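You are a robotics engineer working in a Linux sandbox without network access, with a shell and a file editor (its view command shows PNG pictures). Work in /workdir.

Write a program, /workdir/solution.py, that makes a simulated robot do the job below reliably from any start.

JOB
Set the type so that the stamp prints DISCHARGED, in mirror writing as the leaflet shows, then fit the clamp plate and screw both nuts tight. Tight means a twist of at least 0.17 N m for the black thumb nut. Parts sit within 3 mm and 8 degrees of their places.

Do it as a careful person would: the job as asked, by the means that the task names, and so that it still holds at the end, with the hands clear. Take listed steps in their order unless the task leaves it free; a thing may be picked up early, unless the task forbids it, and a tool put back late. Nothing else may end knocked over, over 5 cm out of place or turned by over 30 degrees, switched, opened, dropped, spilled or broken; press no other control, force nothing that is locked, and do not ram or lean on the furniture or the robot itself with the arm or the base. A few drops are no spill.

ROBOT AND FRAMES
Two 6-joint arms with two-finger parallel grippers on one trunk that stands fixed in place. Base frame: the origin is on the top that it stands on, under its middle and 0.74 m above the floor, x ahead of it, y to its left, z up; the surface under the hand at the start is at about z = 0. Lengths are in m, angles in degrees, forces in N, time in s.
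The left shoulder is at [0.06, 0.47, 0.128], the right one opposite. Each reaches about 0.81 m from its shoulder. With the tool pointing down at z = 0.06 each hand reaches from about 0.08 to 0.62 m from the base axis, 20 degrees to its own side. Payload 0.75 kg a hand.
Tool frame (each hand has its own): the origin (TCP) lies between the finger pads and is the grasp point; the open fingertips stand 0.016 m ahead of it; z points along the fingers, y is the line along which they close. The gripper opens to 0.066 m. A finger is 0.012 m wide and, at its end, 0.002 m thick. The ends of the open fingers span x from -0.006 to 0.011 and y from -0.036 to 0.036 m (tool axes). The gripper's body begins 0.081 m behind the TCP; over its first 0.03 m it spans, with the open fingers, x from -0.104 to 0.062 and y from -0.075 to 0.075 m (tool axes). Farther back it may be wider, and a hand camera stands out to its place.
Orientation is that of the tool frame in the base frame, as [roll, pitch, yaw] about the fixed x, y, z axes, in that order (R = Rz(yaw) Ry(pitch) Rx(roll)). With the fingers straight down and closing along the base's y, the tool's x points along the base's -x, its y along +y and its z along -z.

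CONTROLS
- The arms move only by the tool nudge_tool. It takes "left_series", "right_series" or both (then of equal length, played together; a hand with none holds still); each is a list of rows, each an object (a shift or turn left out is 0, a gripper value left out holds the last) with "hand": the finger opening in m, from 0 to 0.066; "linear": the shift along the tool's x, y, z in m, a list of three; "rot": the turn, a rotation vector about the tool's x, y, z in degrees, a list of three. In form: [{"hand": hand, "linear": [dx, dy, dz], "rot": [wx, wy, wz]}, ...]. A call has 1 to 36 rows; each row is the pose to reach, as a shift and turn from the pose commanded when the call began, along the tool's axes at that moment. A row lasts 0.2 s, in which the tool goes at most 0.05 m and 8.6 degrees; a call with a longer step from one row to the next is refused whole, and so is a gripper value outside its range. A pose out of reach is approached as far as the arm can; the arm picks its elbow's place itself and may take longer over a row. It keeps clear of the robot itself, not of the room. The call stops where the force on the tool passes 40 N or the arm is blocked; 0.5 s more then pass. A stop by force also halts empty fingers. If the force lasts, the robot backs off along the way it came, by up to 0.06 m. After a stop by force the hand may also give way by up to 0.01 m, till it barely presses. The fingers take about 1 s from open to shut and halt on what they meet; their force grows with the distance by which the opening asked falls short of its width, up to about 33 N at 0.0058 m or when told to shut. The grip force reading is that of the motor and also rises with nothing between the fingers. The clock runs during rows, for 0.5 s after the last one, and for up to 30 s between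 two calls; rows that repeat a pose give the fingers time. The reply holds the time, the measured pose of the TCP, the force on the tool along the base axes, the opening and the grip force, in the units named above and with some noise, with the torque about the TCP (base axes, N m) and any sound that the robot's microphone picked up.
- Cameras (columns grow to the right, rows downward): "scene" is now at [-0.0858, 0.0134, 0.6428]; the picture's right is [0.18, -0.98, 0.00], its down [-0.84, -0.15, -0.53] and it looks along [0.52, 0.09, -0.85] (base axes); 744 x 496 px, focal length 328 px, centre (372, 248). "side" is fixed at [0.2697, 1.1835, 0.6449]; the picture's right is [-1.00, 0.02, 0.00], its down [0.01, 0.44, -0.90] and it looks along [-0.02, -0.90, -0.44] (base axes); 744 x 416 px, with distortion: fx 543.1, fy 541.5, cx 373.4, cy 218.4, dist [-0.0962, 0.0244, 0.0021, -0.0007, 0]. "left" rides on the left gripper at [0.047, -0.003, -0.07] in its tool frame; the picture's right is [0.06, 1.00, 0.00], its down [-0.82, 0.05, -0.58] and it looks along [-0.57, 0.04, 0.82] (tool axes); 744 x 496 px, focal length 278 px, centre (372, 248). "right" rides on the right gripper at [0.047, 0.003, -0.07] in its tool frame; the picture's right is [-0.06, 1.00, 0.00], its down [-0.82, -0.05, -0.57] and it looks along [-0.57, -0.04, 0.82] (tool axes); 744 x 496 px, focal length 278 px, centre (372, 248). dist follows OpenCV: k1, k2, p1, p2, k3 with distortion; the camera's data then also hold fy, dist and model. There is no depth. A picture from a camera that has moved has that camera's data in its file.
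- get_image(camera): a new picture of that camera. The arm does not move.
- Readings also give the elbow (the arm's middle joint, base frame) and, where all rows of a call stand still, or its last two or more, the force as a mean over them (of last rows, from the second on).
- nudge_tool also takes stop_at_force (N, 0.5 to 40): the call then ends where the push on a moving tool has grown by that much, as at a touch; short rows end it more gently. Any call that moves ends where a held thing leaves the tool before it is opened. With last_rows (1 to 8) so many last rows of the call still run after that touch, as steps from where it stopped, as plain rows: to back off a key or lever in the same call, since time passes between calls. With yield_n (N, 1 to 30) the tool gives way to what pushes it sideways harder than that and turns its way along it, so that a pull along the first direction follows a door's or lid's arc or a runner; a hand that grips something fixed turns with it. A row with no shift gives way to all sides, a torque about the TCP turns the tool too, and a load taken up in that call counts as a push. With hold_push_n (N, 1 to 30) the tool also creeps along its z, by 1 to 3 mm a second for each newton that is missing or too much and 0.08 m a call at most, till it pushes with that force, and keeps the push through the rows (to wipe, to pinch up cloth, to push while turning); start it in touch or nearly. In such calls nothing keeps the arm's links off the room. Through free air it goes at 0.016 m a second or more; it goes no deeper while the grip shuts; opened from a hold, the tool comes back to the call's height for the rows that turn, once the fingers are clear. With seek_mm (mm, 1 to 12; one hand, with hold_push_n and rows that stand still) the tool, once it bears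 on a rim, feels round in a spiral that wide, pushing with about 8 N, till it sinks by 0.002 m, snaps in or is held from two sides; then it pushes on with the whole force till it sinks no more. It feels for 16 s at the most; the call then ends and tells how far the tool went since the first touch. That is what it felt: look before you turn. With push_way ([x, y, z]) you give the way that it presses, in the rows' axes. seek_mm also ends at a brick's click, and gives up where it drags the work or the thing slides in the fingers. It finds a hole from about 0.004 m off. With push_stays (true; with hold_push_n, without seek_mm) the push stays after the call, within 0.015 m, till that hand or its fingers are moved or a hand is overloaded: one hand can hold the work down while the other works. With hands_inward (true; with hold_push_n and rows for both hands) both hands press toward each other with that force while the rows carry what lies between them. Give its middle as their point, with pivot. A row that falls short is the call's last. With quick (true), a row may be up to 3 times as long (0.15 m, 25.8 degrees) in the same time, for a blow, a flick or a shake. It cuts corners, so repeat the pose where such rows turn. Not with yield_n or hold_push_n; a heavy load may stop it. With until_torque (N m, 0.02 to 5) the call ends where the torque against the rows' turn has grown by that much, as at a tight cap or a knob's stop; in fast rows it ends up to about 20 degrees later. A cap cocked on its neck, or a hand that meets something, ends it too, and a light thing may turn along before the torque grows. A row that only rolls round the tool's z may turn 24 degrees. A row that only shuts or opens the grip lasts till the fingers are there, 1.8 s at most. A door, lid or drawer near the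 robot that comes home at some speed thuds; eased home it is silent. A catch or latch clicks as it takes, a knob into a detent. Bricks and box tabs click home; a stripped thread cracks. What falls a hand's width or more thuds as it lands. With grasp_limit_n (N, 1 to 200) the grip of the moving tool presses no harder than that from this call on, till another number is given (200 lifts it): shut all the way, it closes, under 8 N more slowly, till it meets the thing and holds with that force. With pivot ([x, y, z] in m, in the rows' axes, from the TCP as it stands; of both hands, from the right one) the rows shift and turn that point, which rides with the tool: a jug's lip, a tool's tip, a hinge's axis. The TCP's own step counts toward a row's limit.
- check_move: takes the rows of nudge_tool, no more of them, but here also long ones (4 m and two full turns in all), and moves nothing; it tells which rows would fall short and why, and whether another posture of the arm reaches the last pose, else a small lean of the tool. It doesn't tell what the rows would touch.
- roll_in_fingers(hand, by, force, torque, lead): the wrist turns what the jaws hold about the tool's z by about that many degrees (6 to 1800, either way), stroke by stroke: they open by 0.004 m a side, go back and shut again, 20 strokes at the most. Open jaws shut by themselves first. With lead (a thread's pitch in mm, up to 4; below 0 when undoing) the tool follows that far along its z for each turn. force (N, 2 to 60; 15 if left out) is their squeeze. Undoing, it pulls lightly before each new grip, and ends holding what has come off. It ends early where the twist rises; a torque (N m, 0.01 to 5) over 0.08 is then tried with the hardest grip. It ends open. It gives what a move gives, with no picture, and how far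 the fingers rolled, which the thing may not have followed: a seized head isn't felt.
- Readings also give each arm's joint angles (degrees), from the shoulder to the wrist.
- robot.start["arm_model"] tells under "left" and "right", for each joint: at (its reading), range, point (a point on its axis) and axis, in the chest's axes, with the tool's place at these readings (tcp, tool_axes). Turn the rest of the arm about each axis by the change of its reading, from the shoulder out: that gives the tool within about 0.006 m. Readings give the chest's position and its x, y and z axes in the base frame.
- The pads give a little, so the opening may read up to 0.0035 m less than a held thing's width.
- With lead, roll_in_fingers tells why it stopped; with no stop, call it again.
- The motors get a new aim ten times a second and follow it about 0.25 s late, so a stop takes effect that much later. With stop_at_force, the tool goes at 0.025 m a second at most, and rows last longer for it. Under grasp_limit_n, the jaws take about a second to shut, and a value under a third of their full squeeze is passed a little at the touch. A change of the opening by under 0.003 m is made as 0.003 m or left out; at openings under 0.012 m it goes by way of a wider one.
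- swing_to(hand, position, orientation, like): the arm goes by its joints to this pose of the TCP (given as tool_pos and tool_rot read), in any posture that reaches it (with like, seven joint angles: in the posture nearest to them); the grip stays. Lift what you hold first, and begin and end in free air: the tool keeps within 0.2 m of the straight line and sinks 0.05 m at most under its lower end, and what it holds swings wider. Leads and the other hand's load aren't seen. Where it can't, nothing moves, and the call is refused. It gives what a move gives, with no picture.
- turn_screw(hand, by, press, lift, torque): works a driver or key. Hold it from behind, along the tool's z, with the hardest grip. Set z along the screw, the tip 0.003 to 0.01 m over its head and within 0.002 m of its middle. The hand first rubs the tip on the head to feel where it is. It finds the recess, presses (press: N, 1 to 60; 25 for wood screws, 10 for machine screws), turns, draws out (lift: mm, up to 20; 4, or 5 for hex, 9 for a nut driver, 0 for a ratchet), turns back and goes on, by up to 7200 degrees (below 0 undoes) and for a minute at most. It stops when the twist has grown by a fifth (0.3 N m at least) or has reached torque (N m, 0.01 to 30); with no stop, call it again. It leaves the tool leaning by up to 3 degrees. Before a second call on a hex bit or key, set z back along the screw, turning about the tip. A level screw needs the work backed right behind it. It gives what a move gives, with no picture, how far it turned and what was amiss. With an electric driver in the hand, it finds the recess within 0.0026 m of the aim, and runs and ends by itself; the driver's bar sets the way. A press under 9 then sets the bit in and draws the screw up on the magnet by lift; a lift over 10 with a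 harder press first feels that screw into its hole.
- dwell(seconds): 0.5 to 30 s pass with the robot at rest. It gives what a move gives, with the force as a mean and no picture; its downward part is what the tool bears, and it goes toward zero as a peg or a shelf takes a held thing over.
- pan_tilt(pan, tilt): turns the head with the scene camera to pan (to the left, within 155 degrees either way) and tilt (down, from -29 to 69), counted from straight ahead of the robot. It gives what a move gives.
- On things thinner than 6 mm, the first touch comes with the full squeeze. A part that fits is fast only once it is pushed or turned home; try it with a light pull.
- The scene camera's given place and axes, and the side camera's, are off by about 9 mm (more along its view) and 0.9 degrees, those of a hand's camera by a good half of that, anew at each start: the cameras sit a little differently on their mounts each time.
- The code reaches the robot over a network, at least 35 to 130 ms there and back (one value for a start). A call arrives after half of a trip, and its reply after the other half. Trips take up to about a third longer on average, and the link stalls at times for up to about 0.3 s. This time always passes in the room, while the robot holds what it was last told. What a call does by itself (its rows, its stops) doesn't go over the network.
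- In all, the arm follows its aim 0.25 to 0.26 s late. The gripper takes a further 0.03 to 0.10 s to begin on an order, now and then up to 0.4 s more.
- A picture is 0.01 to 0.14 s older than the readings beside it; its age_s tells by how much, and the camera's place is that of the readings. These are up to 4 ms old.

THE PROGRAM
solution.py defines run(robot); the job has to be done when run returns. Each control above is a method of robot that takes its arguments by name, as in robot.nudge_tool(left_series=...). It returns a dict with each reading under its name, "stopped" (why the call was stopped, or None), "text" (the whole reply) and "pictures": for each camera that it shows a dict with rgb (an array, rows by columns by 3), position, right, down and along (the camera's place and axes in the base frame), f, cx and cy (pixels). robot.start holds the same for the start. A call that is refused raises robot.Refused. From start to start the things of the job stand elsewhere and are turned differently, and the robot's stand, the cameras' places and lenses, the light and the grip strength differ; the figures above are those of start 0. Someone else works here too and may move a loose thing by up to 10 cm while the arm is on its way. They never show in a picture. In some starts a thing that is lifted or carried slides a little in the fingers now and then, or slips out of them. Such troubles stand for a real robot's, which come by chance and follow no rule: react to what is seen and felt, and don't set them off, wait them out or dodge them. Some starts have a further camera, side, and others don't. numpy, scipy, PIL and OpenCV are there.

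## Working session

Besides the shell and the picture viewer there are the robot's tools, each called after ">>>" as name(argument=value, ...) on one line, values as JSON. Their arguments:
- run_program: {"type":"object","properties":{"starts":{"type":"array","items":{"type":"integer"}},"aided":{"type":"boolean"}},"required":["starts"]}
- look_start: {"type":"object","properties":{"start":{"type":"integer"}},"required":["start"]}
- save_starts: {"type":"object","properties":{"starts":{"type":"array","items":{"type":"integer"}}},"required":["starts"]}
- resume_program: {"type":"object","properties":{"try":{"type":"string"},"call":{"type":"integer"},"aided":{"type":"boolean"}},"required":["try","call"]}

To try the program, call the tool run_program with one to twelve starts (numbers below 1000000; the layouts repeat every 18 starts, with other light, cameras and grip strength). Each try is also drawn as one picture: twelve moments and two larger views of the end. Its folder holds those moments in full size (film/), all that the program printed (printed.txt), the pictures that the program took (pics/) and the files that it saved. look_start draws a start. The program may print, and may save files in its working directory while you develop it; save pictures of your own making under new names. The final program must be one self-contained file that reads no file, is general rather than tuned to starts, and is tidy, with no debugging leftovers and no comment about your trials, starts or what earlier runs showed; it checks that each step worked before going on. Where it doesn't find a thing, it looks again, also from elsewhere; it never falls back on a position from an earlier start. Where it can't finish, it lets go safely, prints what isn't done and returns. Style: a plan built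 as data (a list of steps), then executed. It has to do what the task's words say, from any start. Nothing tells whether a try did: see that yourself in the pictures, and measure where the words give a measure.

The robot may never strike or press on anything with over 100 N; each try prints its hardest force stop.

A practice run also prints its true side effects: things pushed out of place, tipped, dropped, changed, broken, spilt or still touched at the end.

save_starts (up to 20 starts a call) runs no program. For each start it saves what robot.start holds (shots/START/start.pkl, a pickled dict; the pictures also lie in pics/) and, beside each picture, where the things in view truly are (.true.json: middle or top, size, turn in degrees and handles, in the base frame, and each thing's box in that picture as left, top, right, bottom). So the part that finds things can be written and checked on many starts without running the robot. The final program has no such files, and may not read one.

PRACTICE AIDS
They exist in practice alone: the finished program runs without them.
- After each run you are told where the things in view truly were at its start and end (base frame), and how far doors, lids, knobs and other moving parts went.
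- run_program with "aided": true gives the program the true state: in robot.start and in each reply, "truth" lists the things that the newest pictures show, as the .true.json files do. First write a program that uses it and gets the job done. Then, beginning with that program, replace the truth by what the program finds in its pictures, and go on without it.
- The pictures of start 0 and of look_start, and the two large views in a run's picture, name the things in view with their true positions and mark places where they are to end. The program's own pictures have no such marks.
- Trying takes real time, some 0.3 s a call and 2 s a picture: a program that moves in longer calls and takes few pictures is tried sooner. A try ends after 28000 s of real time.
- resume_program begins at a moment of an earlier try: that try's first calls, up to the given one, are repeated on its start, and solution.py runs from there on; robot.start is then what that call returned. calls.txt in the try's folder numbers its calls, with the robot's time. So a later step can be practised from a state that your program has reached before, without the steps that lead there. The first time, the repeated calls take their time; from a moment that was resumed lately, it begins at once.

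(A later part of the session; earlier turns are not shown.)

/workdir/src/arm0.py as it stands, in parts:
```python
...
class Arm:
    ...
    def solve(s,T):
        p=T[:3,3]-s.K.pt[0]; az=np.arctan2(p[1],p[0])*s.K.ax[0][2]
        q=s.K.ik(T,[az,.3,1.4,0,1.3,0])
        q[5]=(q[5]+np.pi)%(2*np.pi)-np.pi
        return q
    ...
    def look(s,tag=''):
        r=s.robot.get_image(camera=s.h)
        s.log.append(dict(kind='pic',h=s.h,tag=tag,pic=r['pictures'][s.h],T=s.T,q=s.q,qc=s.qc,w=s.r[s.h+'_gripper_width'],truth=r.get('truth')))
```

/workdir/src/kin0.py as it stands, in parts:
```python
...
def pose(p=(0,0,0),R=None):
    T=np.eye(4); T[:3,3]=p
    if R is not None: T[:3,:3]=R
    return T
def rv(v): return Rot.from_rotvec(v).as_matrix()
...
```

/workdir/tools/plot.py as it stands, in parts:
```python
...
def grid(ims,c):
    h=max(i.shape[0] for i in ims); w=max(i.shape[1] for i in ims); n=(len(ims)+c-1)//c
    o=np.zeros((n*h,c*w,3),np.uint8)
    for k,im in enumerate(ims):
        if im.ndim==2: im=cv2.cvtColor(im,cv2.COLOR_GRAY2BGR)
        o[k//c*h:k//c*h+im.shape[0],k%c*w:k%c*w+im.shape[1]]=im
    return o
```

View /workdir/v/a.png

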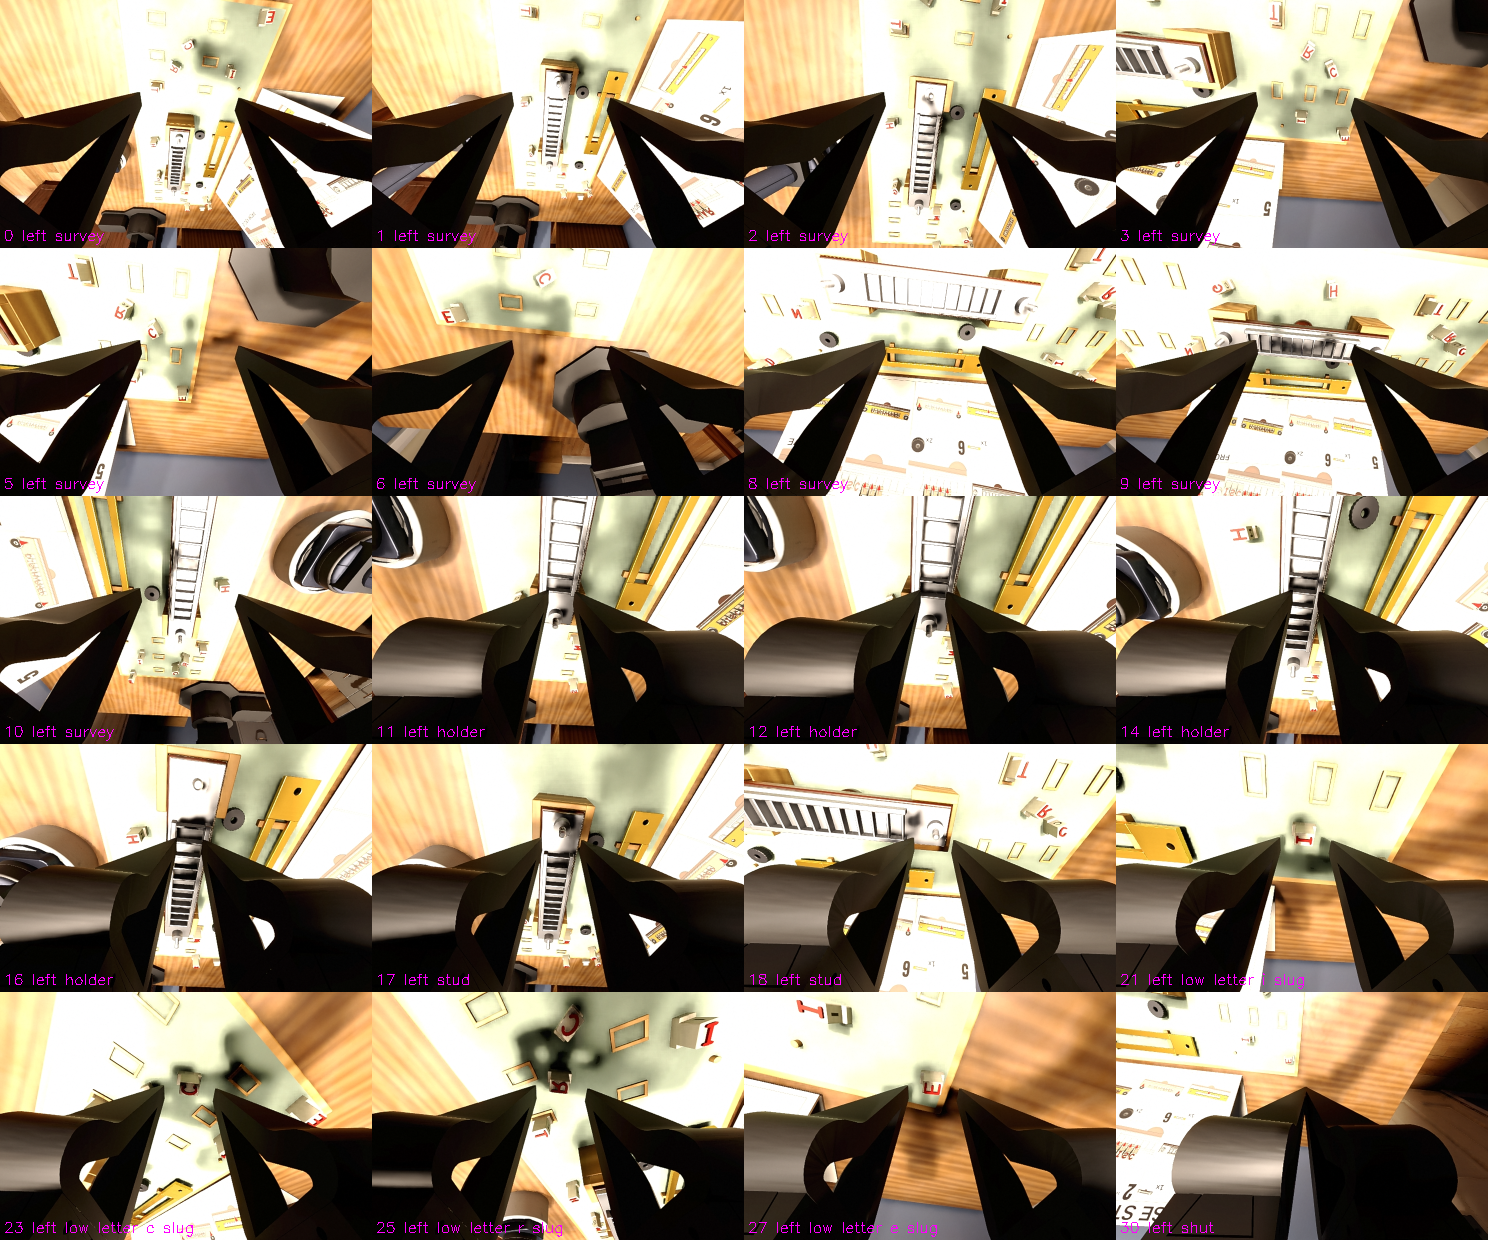

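```bash
cd /workdir; cat > src/vis0.py <<'E'
from kin0 import *
import cv2,pickle
def campose(p):
    R=Rot.from_matrix(np.c_[p['right'],p['down'],p['along']]).as_matrix(); return pose(p['position'],R)
def proj(C,f,P,c=(371.5,247.5)):
    X=(np.asarray(P)-C[:3,3])@C[:3,:3]; return X[...,:2]/X[...,2:]*f+c
def rect(rgb,C,f,z,x0,x1,y0,y1,s):
    xs=np.arange(x1,x0,-1/s); ys=np.arange(y1,y0,-1/s)
    X,Y=np.meshgrid(xs,ys,indexing='ij'); uv=proj(C,f,np.dstack([X,Y,np.full_like(X,z)])).astype(np.float32)
    return cv2.remap(rgb,uv[...,0],uv[...,1],cv2.INTER_CUBIC)
def load(d):
    L=pickle.load(open(f'/workdir/runs/{d}/log.pkl','rb')); return L[0],[l for l in L if l['kind']=='pic'],L
E
python3 - <<'E'
import sys; sys.path[:0]=['tools','src']
from vis0 import *
from scipy.optimize import least_squares
st=pickle.load(open('shots/0/start.pkl','rb')); p=st['pictures']['scene']
C=campose(p); C[:3,3]-=[.285,.025,0]
uv=np.array([[318,600],[1408,757],[1458,1207],[147,975]])/4+[200,40]-.5
P=np.array([[.155,.33,.01],[.155,-.33,.01],[-.115,-.33,.01],[-.115,.33,.01]])
D=lambda x:C@pose(x[:3],rv(x[3:]))
x=least_squares(lambda x:np.r_[(proj(D(x),p['f'],P)-uv).ravel(),x[:3]/.01,x[3:]/.02],np.zeros(6)); print(x.x,x.fun)
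C=D(x.x)
o=[]
for z,b in ((.012,(-.13,.17,-.35,.35,2200)),(.070,(-.04,.04,-.14,.14,5500))):
    im=rect(p['rgb'],C,p['f'],z,*b)[...,::-1].copy()
    st_=.05 if z<.02 else .02
    for y in np.arange(-.34,.35,.01):
        u=int((b[3]-y)*b[4]); 
        cv2.line(im,(u,0),(u,6),(255,0,255))
        if abs(y/st_-round(y/st_))<.01: cv2.putText(im,'%d'%round(y*1e3),(u-10,18),0,.4,(255,0,255))
    for xx in np.arange(-.13,.17,.01):
        v=int((b[1]-xx)*b[4]); cv2.line(im,(0,v),(6,v),(255,0,255)); cv2.putText(im,'%d'%round(xx*1e3),(8,v+4),0,.35,(255,0,255))
    o.append(im[:,:1540])
cv2.imwrite('v/a.png',np.vstack(o))
E
```

```text
[ 0.00054688 -0.00137812  0.01591641  0.01185272 -0.01037419 -0.00470853] [ 0.67504831 -0.41461833 -1.27950447 -0.78505348  0.30805878  0.73988212
  0.27115687  0.20575917  0.05468788 -0.13781171  1.59164146  0.59263594
 -0.51870965 -0.23542631]
```

View /workdir/v/a.png

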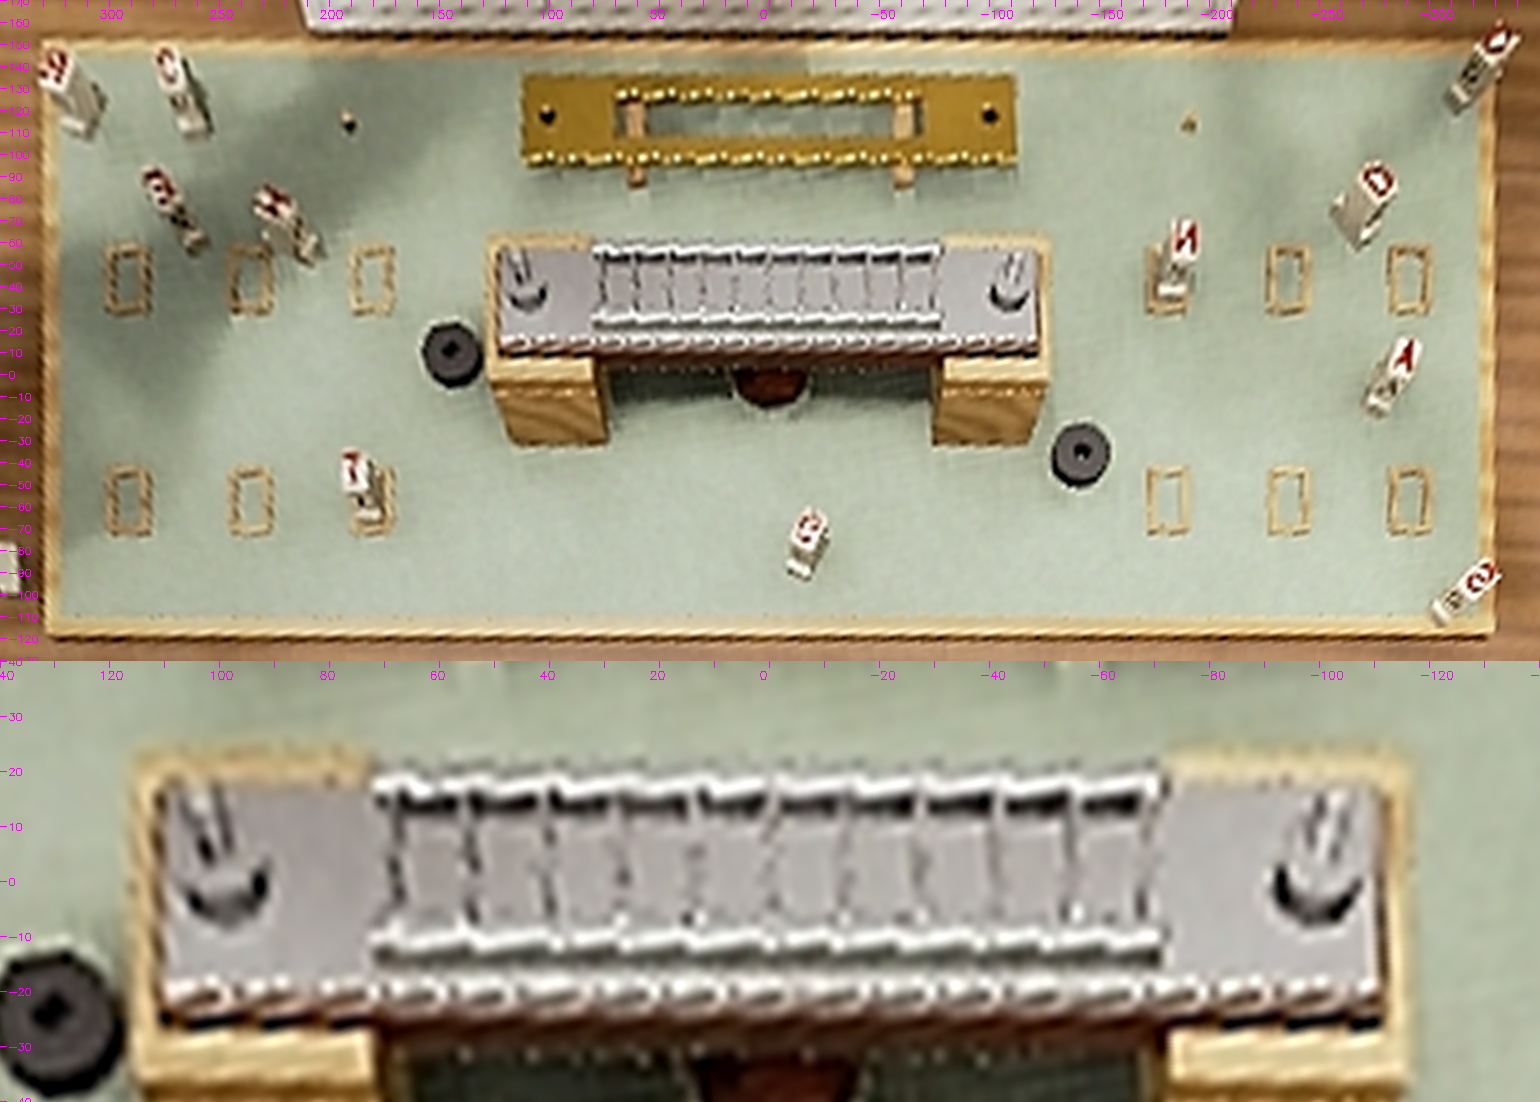

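```bash
cd /workdir; cat >> src/vis0.py <<'E'

def box(x0,x1,y0,y1,z0,z1,mat=1): return [min(x0,x1),min(y0,y1),z0,max(x0,x1),max(y0,y1),z1,mat]
G=dict(bx=.135,by=.33,rim=.006,pox=.0155,poy=.010,pix=.0125,piy=.007,ph=.012,
  cx=.027,cy0=.072,cy1=.118,cz=.064,cwx=.022,cwy=.113,cz0=.056,
  hx=.021,hy=.112,hz=.064,sx=.019,sy=.110,sz=.068,rxo=.0148,rxi=.0118,ry=.070,rz=.076,pitch=.0135,dt=.0006,dz=.076,
  sty=.098,cr=.008,colz=.077,sr=.003,stz=.095)
def board_boxes(g):
    g=type('G',(),g)
    B=[box(.02-g.bx,.02+g.bx,-g.by,g.by,0,.0099,1),box(.02-g.bx+g.rim,.02+g.bx-g.rim,-g.by+g.rim,g.by-g.rim,.009,.01,2)]
    for s in (1,-1):
        for x in (.045,-.055):
            for y in (.18*s,.235*s,.29*s):
                for t in (1,-1):
                    B+=[box(x+t*g.pix,x+t*g.pox,y-g.poy,y+g.poy,.01,g.ph),box(x-g.pix,x+g.pix,y+t*g.piy,y+t*g.poy,.01,g.ph)]
        B+=[box(-g.cx,g.cx,s*g.cy0,s*g.cy1,.01,g.cz0),box(-g.cwx,g.cwx,s*g.cwy,s*g.cy1,g.cz0,g.cz)]
        B+=[box(t*g.cwx,t*g.cx,s*g.cy0,s*g.cy1,g.cz0,g.cz) for t in (1,-1)]
        B+=[box(s*g.rxi,s*g.rxo,-g.ry,g.ry,g.sz,g.rz,4)]
    B+=[box(-g.hx,g.hx,-g.hy,g.hy,g.cz0,g.hz,3),box(-g.sx,g.sx,-g.sy,g.sy,g.hz,g.sz,5)]
    B+=[box(-g.rxi,g.rxi,k*g.pitch-g.dt,k*g.pitch+g.dt,g.sz,g.dz,6) for k in range(-5,6)]
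    rings=[(0,s*g.sty,z,r) for s in (1,-1) for z,r in ((g.colz,g.cr),(g.stz,g.sr))]
    return np.array(B),rings
class Solid:
    def __init__(s,B,rings=(),step=.003,like=None):
        s.B=B; P=[];Tn=[];I=[];s.n=[] ; k=0
        for bi,b in enumerate(B):
            for a in range(3):
                u,v=(a+1)%3,(a+2)%3
                L=b[3+a]-b[a]; n=max(1,int(L/(step if L<.2 else step*2))) if like is None else like.n[k]; s.n.append(n); k+=1
                for i in (0,3):
                    for j in (0,3):
                        p=np.zeros((n,3)); p[:,a]=b[a]+(np.arange(n)+.5)/n*L; p[:,u]=b[u+i]; p[:,v]=b[v+j]
                        P.append(p); Tn.append(np.tile(np.eye(3)[a],(n,1))); I+=[bi]*n
        P=np.vstack(P);Tn=np.vstack(Tn);I=np.array(I)
        if like is None:
            u=np.roll(Tn,1,1)*3e-4; v=np.roll(Tn,2,1)*3e-4
            m=np.array([s.material(P+a*u+b*v) for a,b in ((1,1),(1,-1),(-1,-1),(-1,1))]).T
            full=(m>0).sum(1); srt=np.sort(m,1)
            s.keep=(full==1)|(full==3)|((full==2)&(srt[:,2]!=srt[:,3]))
            _,first=np.unique(np.round(P/8e-4),axis=0,return_index=True); s.keep&=np.isin(np.arange(len(P)),first)
            s.keep&=(B[I,4]-B[I,1]>0)&~((Tn[:,2]==1)&(B[I,5]-B[I,2]<.004))
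        else: s.keep=like.keep
        P,Tn,I=P[s.keep],Tn[s.keep],I[s.keep]
        for k,(x,y,z,r) in enumerate(rings):
            a=np.arange(12)*np.pi/6; c,n=np.cos(a),np.sin(a)
            P=np.vstack([P,np.c_[x+r*c,y+r*n,z+0*a]]); Tn=np.vstack([Tn,np.c_[-n,c,0*a]]); I=np.r_[I,[-1-k]*12]
        s.P,s.Tn,s.I=P,Tn,I
    def material(s,P):
        ins=((P[:,None]>s.B[:,:3])&(P[:,None]<s.B[:,3:6])).all(2)
        return (ins*s.B[:,6]).max(1)
    def hides(s,eye,P):
        d=eye-P; d=np.where(abs(d)<1e-9,1e-9,d)
        a=(s.B[:,:3]+5e-5-P[:,None])/d[:,None]; b=(s.B[:,3:6]-5e-5-P[:,None])/d[:,None]
        lo=np.minimum(a,b).max(2); hi=np.maximum(a,b).min(2)
        return ((lo<hi)&(hi>0)&(lo<1)).any(1)
class Pic:
    def __init__(s,p,w=None):
        s.rgb=p['rgb']; s.f=p['f']; s.C=campose(p)
        im=cv2.GaussianBlur(s.rgb.astype(np.float32),(0,0),.7)
        y=im.mean(2,keepdims=True); im=y+2*(im-y)
        s.gx=cv2.Sobel(im,-1,1,0,ksize=1)/2; s.gy=cv2.Sobel(im,-1,0,1,ksize=1)/2
        s.free=np.ones(s.rgb.shape[:2],bool)
        if w is not None:
            m=np.zeros(s.rgb.shape[:2],np.uint8)
            dark=cv2.morphologyEx((s.rgb.max(2)<60).astype(np.uint8),cv2.MORPH_OPEN,np.ones((3,3)));dark[:170]=0
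            m=cv2.dilate(dark,np.ones((9,9))); m[225:,:250]=1; m[235:,500:]=1; m[400:]=1
            s.free=m==0
    def peaks(s,uv,n,R,K=4,L=2):
        st=np.arange(-R,R+.01,.5 if R<8 else 1); ts=np.arange(-L,L+.1,max(L/2,1)) if L else np.zeros(1)
        t=np.c_[-n[:,1],n[:,0]]
        X=(uv[:,None,None]+st[None,:,None,None]*n[:,None,None]+ts[None,None,:,None]*t[:,None,None]).astype(np.float32).reshape(len(uv),-1,2)
        gx,gy=[cv2.remap(g,X,None,cv2.INTER_LINEAR).reshape(len(uv),len(st),len(ts),3).mean(2) for g in (s.gx,s.gy)]
        dn=np.sqrt(((gx*n[:,0,None,None]+gy*n[:,1,None,None])**2).mean(2)); dt=np.sqrt(((gx*t[:,0,None,None]+gy*t[:,1,None,None])**2).mean(2))
        a,b,c=dn[:,:-2],dn[:,1:-1],dn[:,2:]
        v=np.where((b>a)&(b>=c),np.maximum(b-1.5*dt[:,1:-1],0),0)
        pos=st[1:-1]+(st[1]-st[0])*.5*(a-c)/np.minimum(a-2*b+c,-1e-6)
        k=np.argsort(-v,1)[:,:K]; v=np.take_along_axis(v,k,1); pos=np.where(v>0,np.take_along_axis(pos,k,1),0)
        return pos,v**2/(v**2+36)*np.sqrt(v/(v[:,:1]+1e-6))
def seen(S,pic,C):
    X=(S.P-C[:3,3])@C[:3,:3]; ok=X[:,2]>.02; uv=X[:,:2]/np.maximum(X[:,2:],.01)*pic.f+(371.5,247.5)
    ok&=(uv[:,0]>4)&(uv[:,0]<739)&(uv[:,1]>4)&(uv[:,1]<491)
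    i=np.nonzero(ok)[0]; i=i[pic.free[uv[i,1].astype(int),uv[i,0].astype(int)]]
    i=i[~S.hides(C[:3,3],S.P[i])]
    t=proj(C,pic.f,S.P[i]+S.Tn[i]*1e-3)-uv[i]; l=np.linalg.norm(t,axis=1); t/=l[:,None]
    good=l*X[i,2]/pic.f/1e-3>.3
    i=i[good]; t=t[good]
    _,first=np.unique(np.c_[np.round(uv[i]@[[1,0],[0,1]]*[1,1]/2.),np.round(abs(t[:,0])*1.5)],axis=0,return_index=True)
    return i[first],uv[i][first],np.c_[t[:,1],-t[:,0]][first]
def jac(C,f,P,n):
    X=(P-C[:3,3])@C[:3,:3]; z=X[:,2:]
    g=f/z*np.c_[n,-(n*X[:,:2]).sum(1)/z[:,0]]
    return np.c_[-g,np.cross(g,X)]
def log6(D): return np.r_[D[:3,3],Rot.from_matrix(D[:3,:3]).as_rotvec()]
def exp6(x): return pose(x[:3],rv(x[3:]))
def fit(S,pic,C,info,sched=((12,5),(8,3),(4,1.5),(3,.8),(3,.6)),C0=None):
    C0=C if C0 is None else C0
    for R,sig in sched:
        i,uv,n=seen(S,pic,C)
        if len(i)<10: return C,0,None
        pos,v=pic.peaks(uv,n,R); Jm=jac(C,pic.f,S.P[i],n); x=np.zeros(6); x0=log6(inv(C)@C0)
        for it in range(8):
            r=pos-(Jm@x)[:,None]; w=v*np.exp(-.5*(r/sig)**2); w/=w.sum(1,keepdims=True)+.15
            W=w.sum(1); tgt=(w*pos).sum(1); k=.1/sig**2
            H=Jm.T@(Jm*W[:,None])*k; x=np.linalg.solve(H+info,Jm.T@tgt*k+info@x0)
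        C=C@exp6(x)
    return C,W.mean(),H
def lock(S,pic,C,Rmax=48):
    best=(-1,C)
    mags=[]
    for a in np.arange(8)*np.pi/8:
        dn=np.sqrt(((pic.gx*np.cos(a)+pic.gy*np.sin(a))**2).mean(2)); dt=np.sqrt(((-pic.gx*np.sin(a)+pic.gy*np.cos(a))**2).mean(2))
        v=np.maximum(dn-1.5*dt,0); v=v**2/(v**2+36)*pic.free
        v=cv2.GaussianBlur(v,(0,0),2)-cv2.GaussianBlur(v,(0,0),8)
        mags.append(cv2.copyMakeBorder(v[::2,::2],*[Rmax//2+1]*4,cv2.BORDER_CONSTANT))
    mags=np.array(mags,np.float32); out=[]; r=Rmax//2+1
    W=np.lib.stride_tricks.sliding_window_view(mags,(2*r+1,2*r+1),(1,2))
    for roll in np.radians([-6,-4,-2,0,2,4,6]):
        for dz in (-.015,0,.015):
            C1=C@exp6([0,0,dz,0,0,roll]); i,uv,n=seen(S,pic,C1); k=slice(None,None,max(1,len(i)//400))
            o=np.round(np.arctan2(n[k,1],n[k,0])/np.pi*8).astype(int)%8; p=np.round(uv[k]/2).astype(int)
            sc=W[o,p[:,1],p[:,0]].mean(0); y,x=np.unravel_index(sc.argmax(),sc.shape)
            out.append((sc.max(),C1@exp6([0,0,0,2*(y-r)/pic.f*.85,-2*(x-r)/pic.f*.85,0])))
    out.sort(key=lambda a:-a[0])
    info=np.diag([1/.02**2]*3+[1/.1**2]*3)
    res=[fit(S,pic,c,info,((16,6),(12,4),(8,3),(4,1.5),(3,.8),(3,.6)),C0=C) for _,c in out[:4]]
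    return max(res,key=lambda a:a[1])
def draw(S,pic,C,s=2,crop=None,im=None,col=(255,0,255)):
    if im is None: im=cv2.resize(pic.rgb[...,::-1],None,fx=s,fy=s,interpolation=cv2.INTER_CUBIC)
    i,uv,n=seen(S,pic,C)
    for p in uv: cv2.circle(im,tuple(np.round(((p+.5)*s-.5)*16).astype(int).tolist()),12,col,-1,cv2.LINE_AA,4)
    if crop: im=im[crop[1]*s:crop[3]*s,crop[0]*s:crop[2]*s]
    return im
E
cat > /tmp/t.py <<'E'
import sys,time; sys.path[:0]=['tools','src']
from vis0 import *; from plot import grid
np.set_printoptions(precision=1,suppress=True,linewidth=150)
S=Solid(*board_boxes(G)); print(len(S.P))
h,L,_=load('007_start0'); ims=[]; res={}
for k in list(range(0,12))+[14,16,18,19]:
    l=L[k]; pic=Pic(l['pic'],l['w']); C=pic.C.copy(); C[:3,3]-=h['H']; t=time.time()
    C1,q,H=lock(S,pic,C); d=log6(inv(C)@C1); print(k,l['tag'],'%.2f'%q,d[:3]*1e3,np.degrees(d[3:]),'%.1f'%(time.time()-t))
    if k in(2,9): ims.append(draw(S,pic,C1,3,(150,0,650,300) if k==2 else (130,0,630,230)))
cv2.imwrite('v/a.png',np.vstack(ims))
E
python3 /tmp/t.py
```

```text
4096
0 survey 0.58 [ -2.9   0.8 -14.5] [ 0.4  1.4 -2.6] 1.7
1 survey 0.58 [ 3.  -4.1 -9.9] [-0.   0.3 -3.2] 1.7
2 survey 0.61 [ 2.  -2.4 -9.8] [ 0.1  0.2 -2.9] 1.1
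3 survey 0.52 [-9.2  1.2 -9.7] [ 0.6  2.9 -1.4] 1.1
4 survey 0.56 [  1.9  -2.3 -14.6] [-0.6  0.5 -2.4] 0.6
5 survey 0.54 [ -7.    0.2 -14.1] [-0.1  2.5 -1.5] 0.8
6 survey 0.60 [ -7.8   4.7 -11.9] [ 0.8  2.4 -2.1] 0.6
7 survey 0.50 [  3.9  -4.7 -11.2] [-0.9 -0.4 -3.4] 1.0
8 survey 0.52 [ -3.4  -3.9 -11.4] [-0.9  1.6 -2.3] 1.6
9 survey 0.50 [-1.5  1.3 -9.7] [ 0.7  1.3 -2.5] 1.5
10 survey 0.61 [-6.7 -4.3 -9.3] [-0.8  2.2 -1.7] 1.3
11 holder 0.60 [  0.1  -3.6 -11.2] [-0.4  0.6 -3.1] 0.8
14 holder 0.54 [ 1.4 -5.9 -8.7] [-0.9  0.  -3.9] 0.9
16 holder 0.47 [ -0.6  -3.5 -11.9] [-0.3  0.7 -3.1] 1.0
18 stud 0.56 [-4.  -1.  -9.1] [ 0.3  2.1 -2. ] 1.4
19 survey 0.48 [-9.9 -3.3 -4.8] [-0.1  3.6 -1.4] 1.4
```

View /workdir/v/a.png

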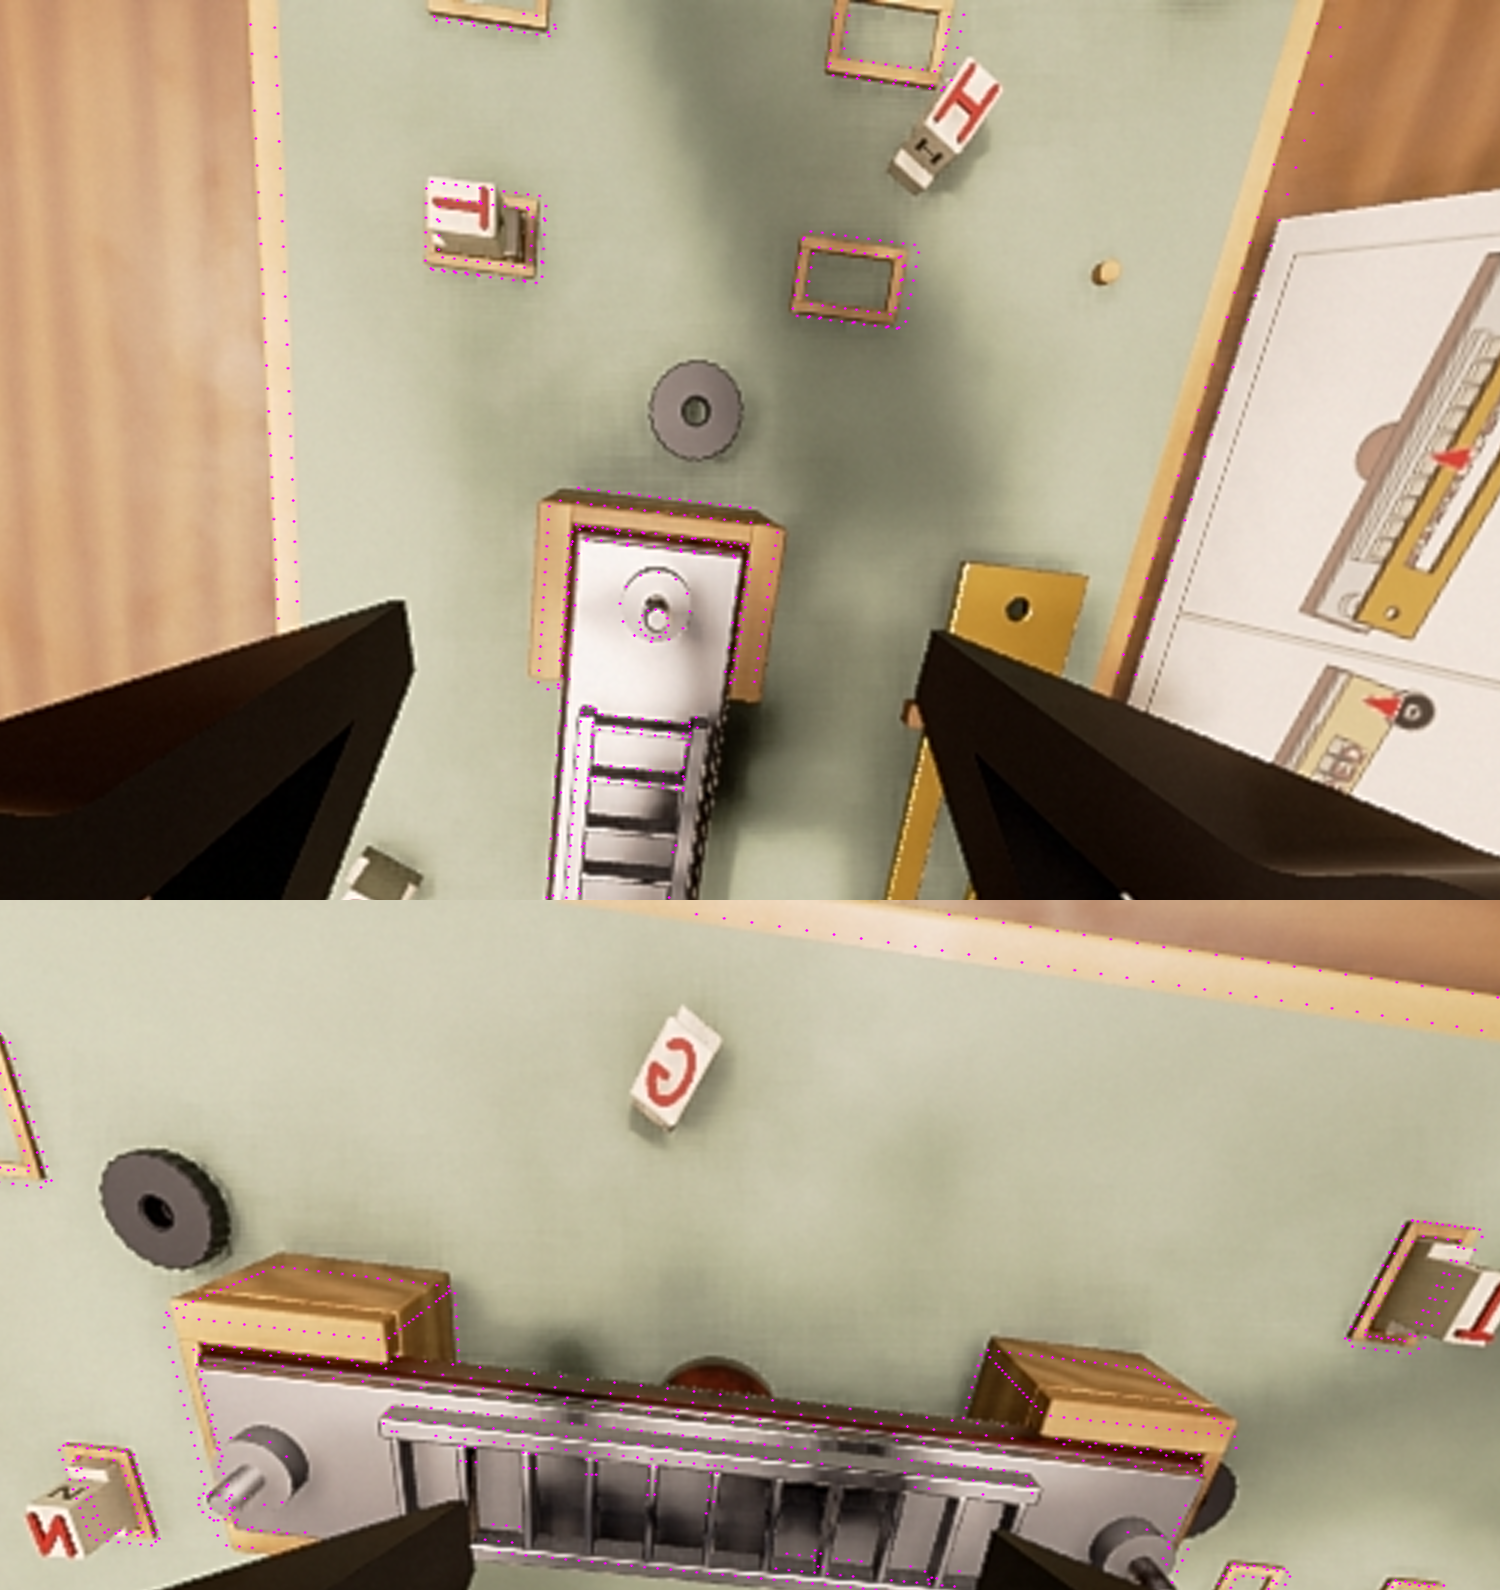

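```bash
cd /workdir; cat > /tmp/ba.py <<'E'
import sys,time,json; sys.path[:0]=['tools','src']
from vis0 import *; from plot import grid
np.set_printoptions(precision=1,suppress=True,linewidth=150)
g=dict(G); g.update(rim=.008,cx=.031,cwx=.022,cy1=.118,cz=.064,cz0=.054)
views=[]
for d in ('007_start0','007_start4'):
    h,L,_=load(d)
    for k,l in enumerate(L):
        if l['tag'] in('survey','stud','holder'):
            pic=Pic(l['pic'],l['w']); C=pic.C.copy(); C[:3,3]-=h['H']; views.append([d,k,l,C,C])
views=[v for v in views if v[2]['tag']!='holder' or v[1]%2==0]
print(len(views))
info=np.diag([1/.02**2]*3+[1/.1**2]*3)
S=Solid(*board_boxes(g))
for v in views:
    v[4],q,_=lock(S,Pic(v[2]['pic'],v[2]['w']),v[3]); v.append(q)
print(np.round([v[5] for v in views],2))
pickle.dump((g,views),open('/tmp/views.pkl','wb'))
E
python3 /tmp/ba.py; cat > /tmp/ba2.py <<'E'
import sys,time,json; sys.path[:0]=['tools','src']
from vis0 import *; from plot import grid
np.set_printoptions(precision=1,suppress=True,linewidth=150)
g,views=pickle.load(open('/tmp/views.pkl','rb'))
g.update(json.loads(sys.argv[1]))
fixed=['bx','by','stz']
names=[n for n in g if n not in fixed]
info=np.diag([1/.02**2]*3+[1/.1**2]*3)
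for R,sig in json.loads(sys.argv[2]):
    S=Solid(*board_boxes(g))
    dP=np.array([(Solid(*board_boxes({**g,n:g[n]+1e-5}),like=S).P-S.P)/1e-5 for n in names])
    obs=[]
    for v in views:
        pic=Pic(v[2]['pic'],v[2]['w']); C=v[4]; i,uv,n=seen(S,pic,C); pos,val=pic.peaks(uv,n,R); Jc=jac(C,pic.f,S.P[i],n)
        Jg=np.einsum('kni,ni->nk',dP[:,i],-Jc[:,:3]@C[:3,:3].T)
        obs.append([pos,val,Jc,Jg,np.zeros(6),log6(inv(C)@v[3])])
    y=np.zeros(len(names))
    for it in range(12):
        A=np.eye(len(names))/.001**2; b=np.zeros(len(names)); keep=[]; Q=[]
        for pos,val,Jc,Jg,x,x0 in obs:
            r=pos-(Jc@x+Jg@y)[:,None]; w=val*np.exp(-.5*(r/sig)**2); w/=w.sum(1,keepdims=True)+.15
            W=w.sum(1)*.1/sig**2; t=(w*pos).sum(1)*.1/sig**2; Q.append(w.sum(1).mean())
            Hi=inv(Jc.T@(Jc*W[:,None])+info); B=Jg.T@(Jc*W[:,None]); bc=Jc.T@t+info@x0
            A+=Jg.T@(Jg*W[:,None])-B@Hi@B.T; b+=Jg.T@t-B@Hi@bc; keep.append((Hi,B,bc))
        y=np.linalg.solve(A,b)
        for o,(Hi,B,bc) in zip(obs,keep): o[4]=Hi@(bc-B.T@y)
    for n,d in zip(names,y): g[n]+=d
    for v,o in zip(views,obs): v[4]=v[4]@exp6(o[4])
    print(R,sig,np.mean(Q))
print({n:round(float(x)*1e3,2) for n,x in g.items()})
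print(np.round(Q,2))
pickle.dump((g,views),open('/tmp/views.pkl','wb'))
S=Solid(*board_boxes(g))
ims=[draw(S,Pic(views[k][2]['pic'],views[k][2]['w']),views[k][4],4,c) for k,c in ((2,(270,90,650,290)),(9,(170,110,550,230)),(13,(200,0,580,130)))]
cv2.imwrite('v/a.png',np.vstack(ims))
E
time python3 /tmp/ba2.py '{}' '[[12,4],[12,4],[8,3],[8,3],[8,2],[6,2],[6,1.5],[4,1.5],[4,1],[3,0.8],[3,0.6]]'
```

```text
68
[0.6 0.6 0.6 0.5 0.5 0.6 0.6 0.5 0.5 0.6 0.6 0.6 0.6 0.5 0.5 0.5 0.6 0.6 0.6 0.6 0.5 0.5 0.6 0.6 0.5 0.5 0.6 0.6 0.5 0.6 0.6 0.5 0.5 0.5 0.6 0.6 0.6
 0.5 0.6 0.5 0.5 0.5 0.5 0.5 0.6 0.5 0.5 0.5 0.5 0.5 0.5 0.7 0.6 0.6 0.5 0.5 0.6 0.6 0.5 0.5 0.6 0.5 0.6 0.6 0.6 0.5 0.5 0.5]
12 4 0.8484134280365122
12 4 0.853732112384515
8 3 0.8406035365333123
8 3 0.8319231750401258
8 2 0.7984656303699078
6 2 0.7979859125621115
6 1.5 0.7772276682341782
4 1.5 0.785560331558653
4 1 0.7481363930038966
3 0.8 0.7307584631139036
3 0.6 0.7075469169636049
{'bx': 135.0, 'by': 330.0, 'rim': 0.07, 'pox': 14.65, 'poy': 9.25, 'pix': 14.74, 'piy': 9.31, 'ph': 11.51, 'cx': 29.82, 'cy0': 73.17, 'cy1': 116.6, 'cz': 63.27, 'cwx': 21.68, 'cwy': 112.23, 'cz0': 63.33, 'hx': 16.81, 'hy': 112.38, 'hz': 63.7, 'sx': 18.93, 'sy': 112.54, 'sz': 70.71, 'rxo': 18.83, 'rxi': 15.56, 'ry': 68.13, 'rz': 70.43, 'pitch': 13.44, 'dt': -0.14, 'dz': 80.18, 'sty': 97.8, 'cr': 7.9, 'colz': 81.11, 'sr': 1.96, 'stz': 95.0}
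[0.7 0.7 0.8 0.7 0.6 0.8 0.8 0.7 0.7 0.7 0.7 0.7 0.7 0.7 0.7 0.7 0.7 0.7 0.7 0.8 0.7 0.7 0.8 0.7 0.7 0.7 0.7 0.7 0.7 0.6 0.7 0.6 0.7 0.7 0.7 0.6 0.8
 0.7 0.7 0.7 0.7 0.7 0.7 0.7 0.7 0.7 0.6 0.7 0.7 0.7 0.7 0.8 0.7 0.8 0.7 0.6 0.8 0.8 0.7 0.7 0.8 0.7 0.6 0.7 0.6 0.7 0.7 0.7]
real	0m38.305s
user	0m36.998s
sys	0m1.324s
```

View /workdir/v/a.png

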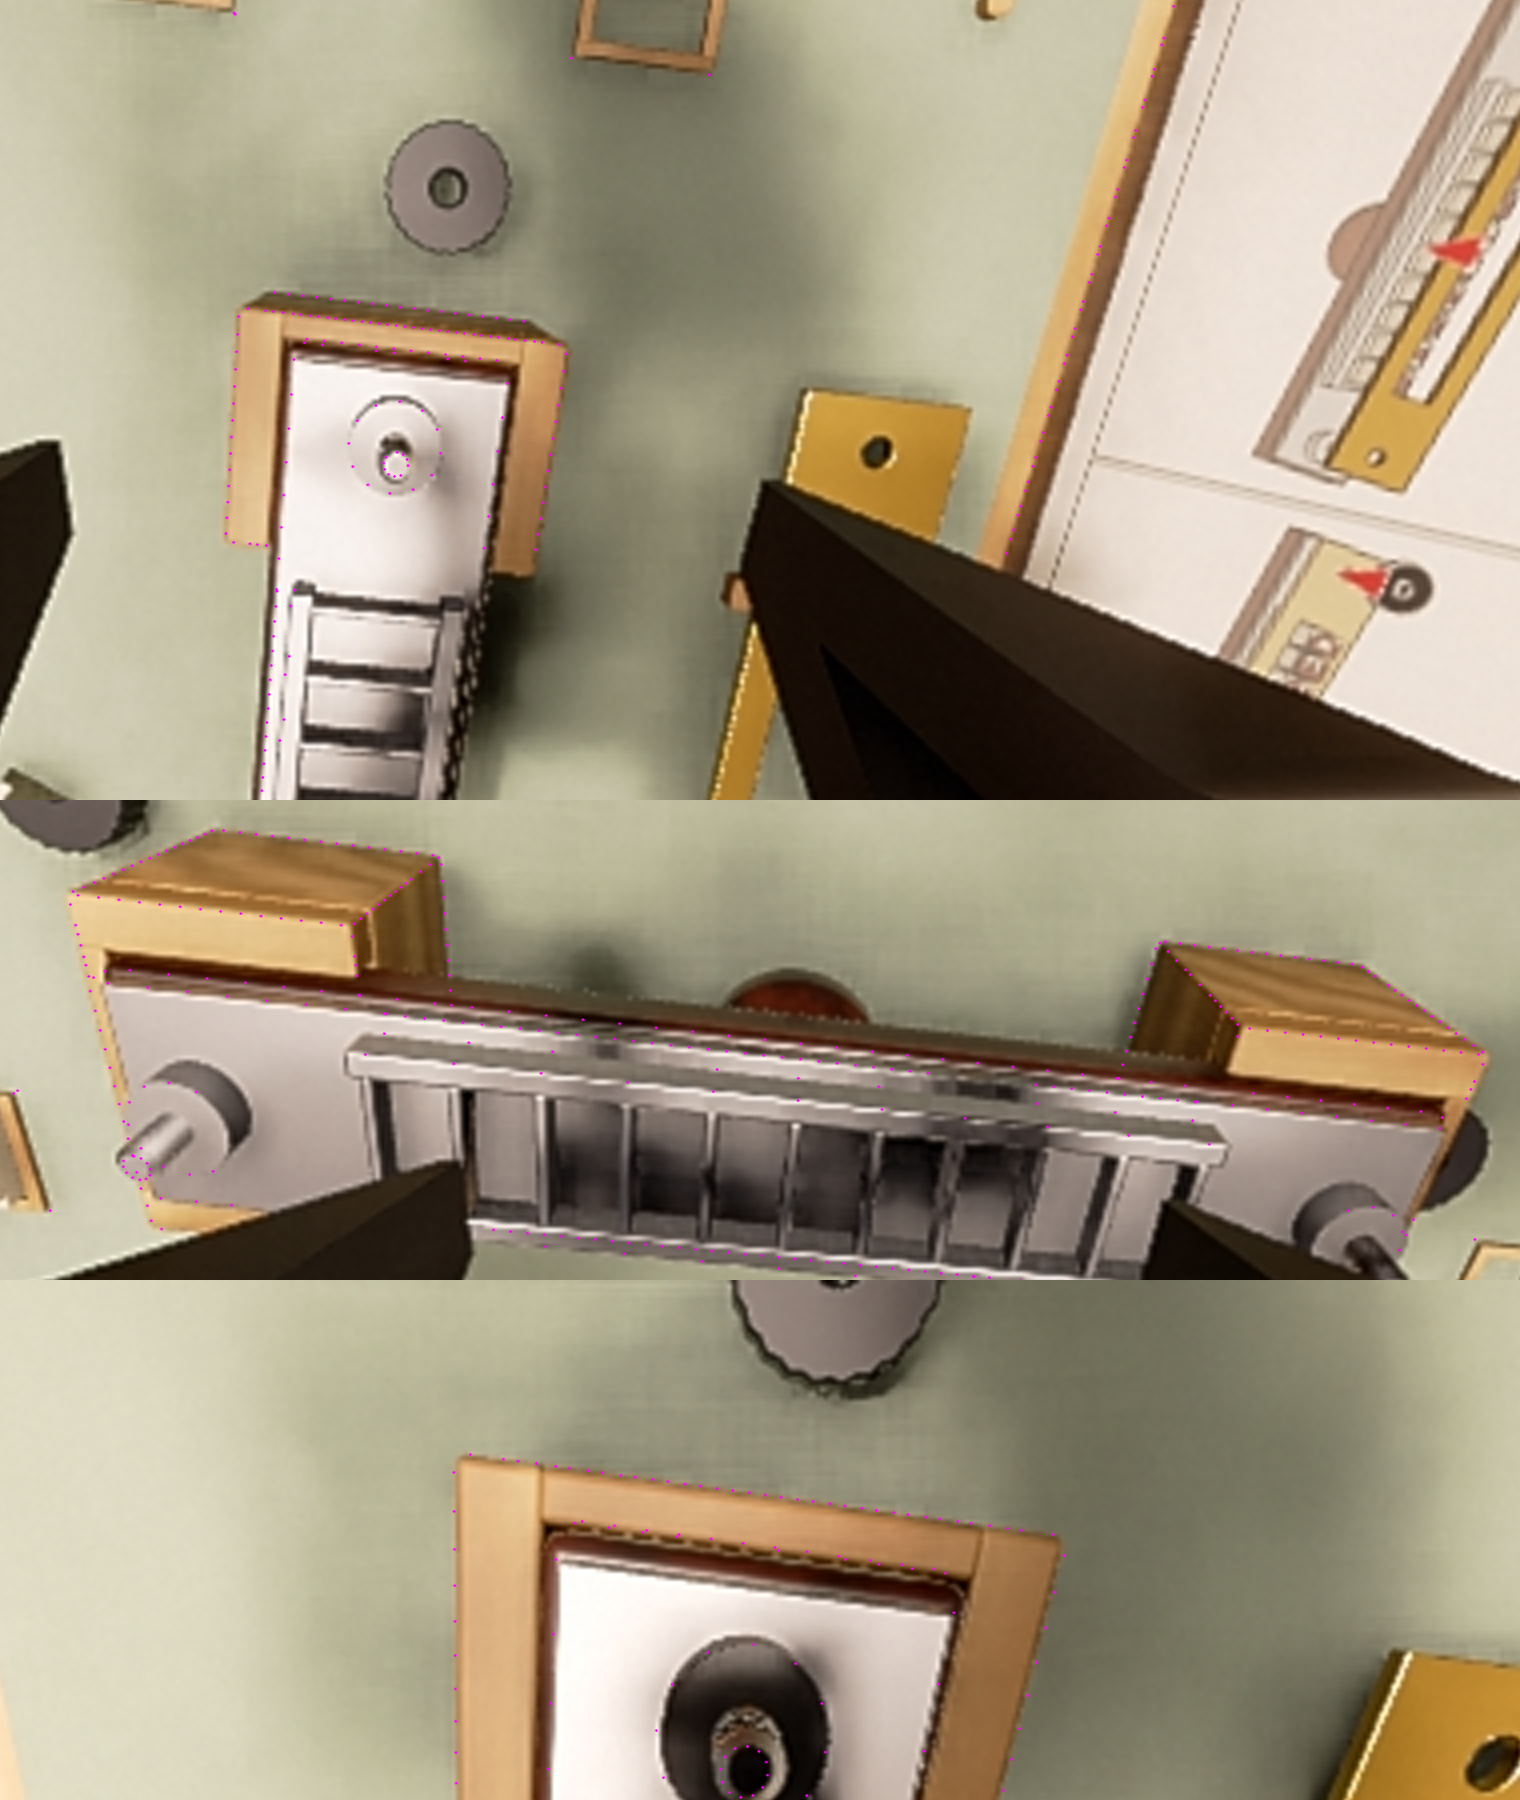

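```bash
cd /workdir; cat > /tmp/sweep.py <<'E'
import sys,time,json; sys.path[:0]=['tools','src']
from vis0 import *; from plot import grid
g,views=pickle.load(open('/tmp/views.pkl','rb'))
specs=[('holder x-z',1,(-.05,.05),(-.034,.034),(.050,.090),11000),('holder y-z',0,(-.008,.008),(.048,.122),(.058,.098),10100),
 ('end x-z',1,(.08,.105),(-.034,.034),(.045,.085),11000),('rim x-z',1,(-.3,.3),(-.125,-.095),(-.004,.014),24000),
 ('pocket x-z',1,(.231,.239),(.025,.065),(.005,.02),18000),('pocket y-z',0,(.037,.053),(.215,.255),(.005,.02),18000),
 ('plate x-z',1,(-.045,.045),(.085,.135),(.008,.028),15000),('plate y-z',0,(.104,.116),(.05,.116),(.008,.028),11300)]
acc=[None]*len(specs)
for v in views:
    pic=Pic(v[2]['pic'],v[2]['w']); C=v[4]
    for k,(nm,ax,rng,a,z,s) in enumerate(specs):
        A,Z=np.meshgrid(np.arange(a[0],a[1],3/s),np.arange(z[1],z[0],-3/s))
        if acc[k] is None: acc[k]=np.zeros((2,)+A.shape)
        for sg in ((1,-1) if ax==0 or 'end' in nm or 'pocket' in nm else (1,)):
          for t in np.linspace(*rng,4):
            P=np.dstack([A,np.full_like(A,t*sg),Z]) if ax==1 else np.dstack([np.full_like(A,t),A*sg,Z])
            X=(P-C[:3,3])@C[:3,:3]
            if X[...,2].min()<.03: continue
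            uv=proj(C,pic.f,P).astype(np.float32); c=P.mean((0,1)); d=proj(C,pic.f,c+np.eye(3)[ax]*1e-3)-proj(C,pic.f,c); d/=np.linalg.norm(d)
            m=np.sqrt(((cv2.remap(pic.gx,uv,None,cv2.INTER_CUBIC)*d[1]-cv2.remap(pic.gy,uv,None,cv2.INTER_CUBIC)*d[0])**2).mean(2))
            w=cv2.remap(pic.free.astype(np.float32),uv,None,cv2.INTER_LINEAR)*(.1/X[...,2].mean())**2
            acc[k][0]+=w*m/(m+25); acc[k][1]+=w
ims=[]
for (nm,ax,rng,a,z,s),ac in zip(specs,acc):
    m=ac[0]/(ac[1]+1e-9); m=(m-m.min())/(m.max()-m.min()); im=cv2.applyColorMap(cv2.resize((m**1.5*255).astype(np.uint8),None,fx=3,fy=3,interpolation=cv2.INTER_CUBIC),cv2.COLORMAP_INFERNO)
    st=2 if s>14000 else 5
    for x in range(int(np.ceil(a[0]*1e3)),int(a[1]*1e3)):
        u=int((x/1e3-a[0])*s+1); cv2.line(im,(u,0),(u,8 if x%st==0 else 3),(255,255,255))
        if x%st==0: cv2.putText(im,str(x),(u-10,20),0,.38,(255,255,255))
    for x in range(int(np.ceil(z[0]*1e3)),int(z[1]*1e3)):
        u=int((z[1]-x/1e3)*s+1); cv2.line(im,(0,u),(8 if x%st==0 else 3,u),(255,255,255))
        if x%st==0: cv2.putText(im,str(x),(10,u+4),0,.38,(255,255,255))
    cv2.putText(im,nm,(40,40),0,.5,(0,255,0)); ims.append(im)
cv2.imwrite('v/a.png',np.vstack([grid(ims[:4],2)[:,:1500],np.pad(grid(ims[4:],2)[:,:1500],((0,0),(0,0),(0,0)))]))
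E
python3 /tmp/sweep.py
```

```text
(no output)
```

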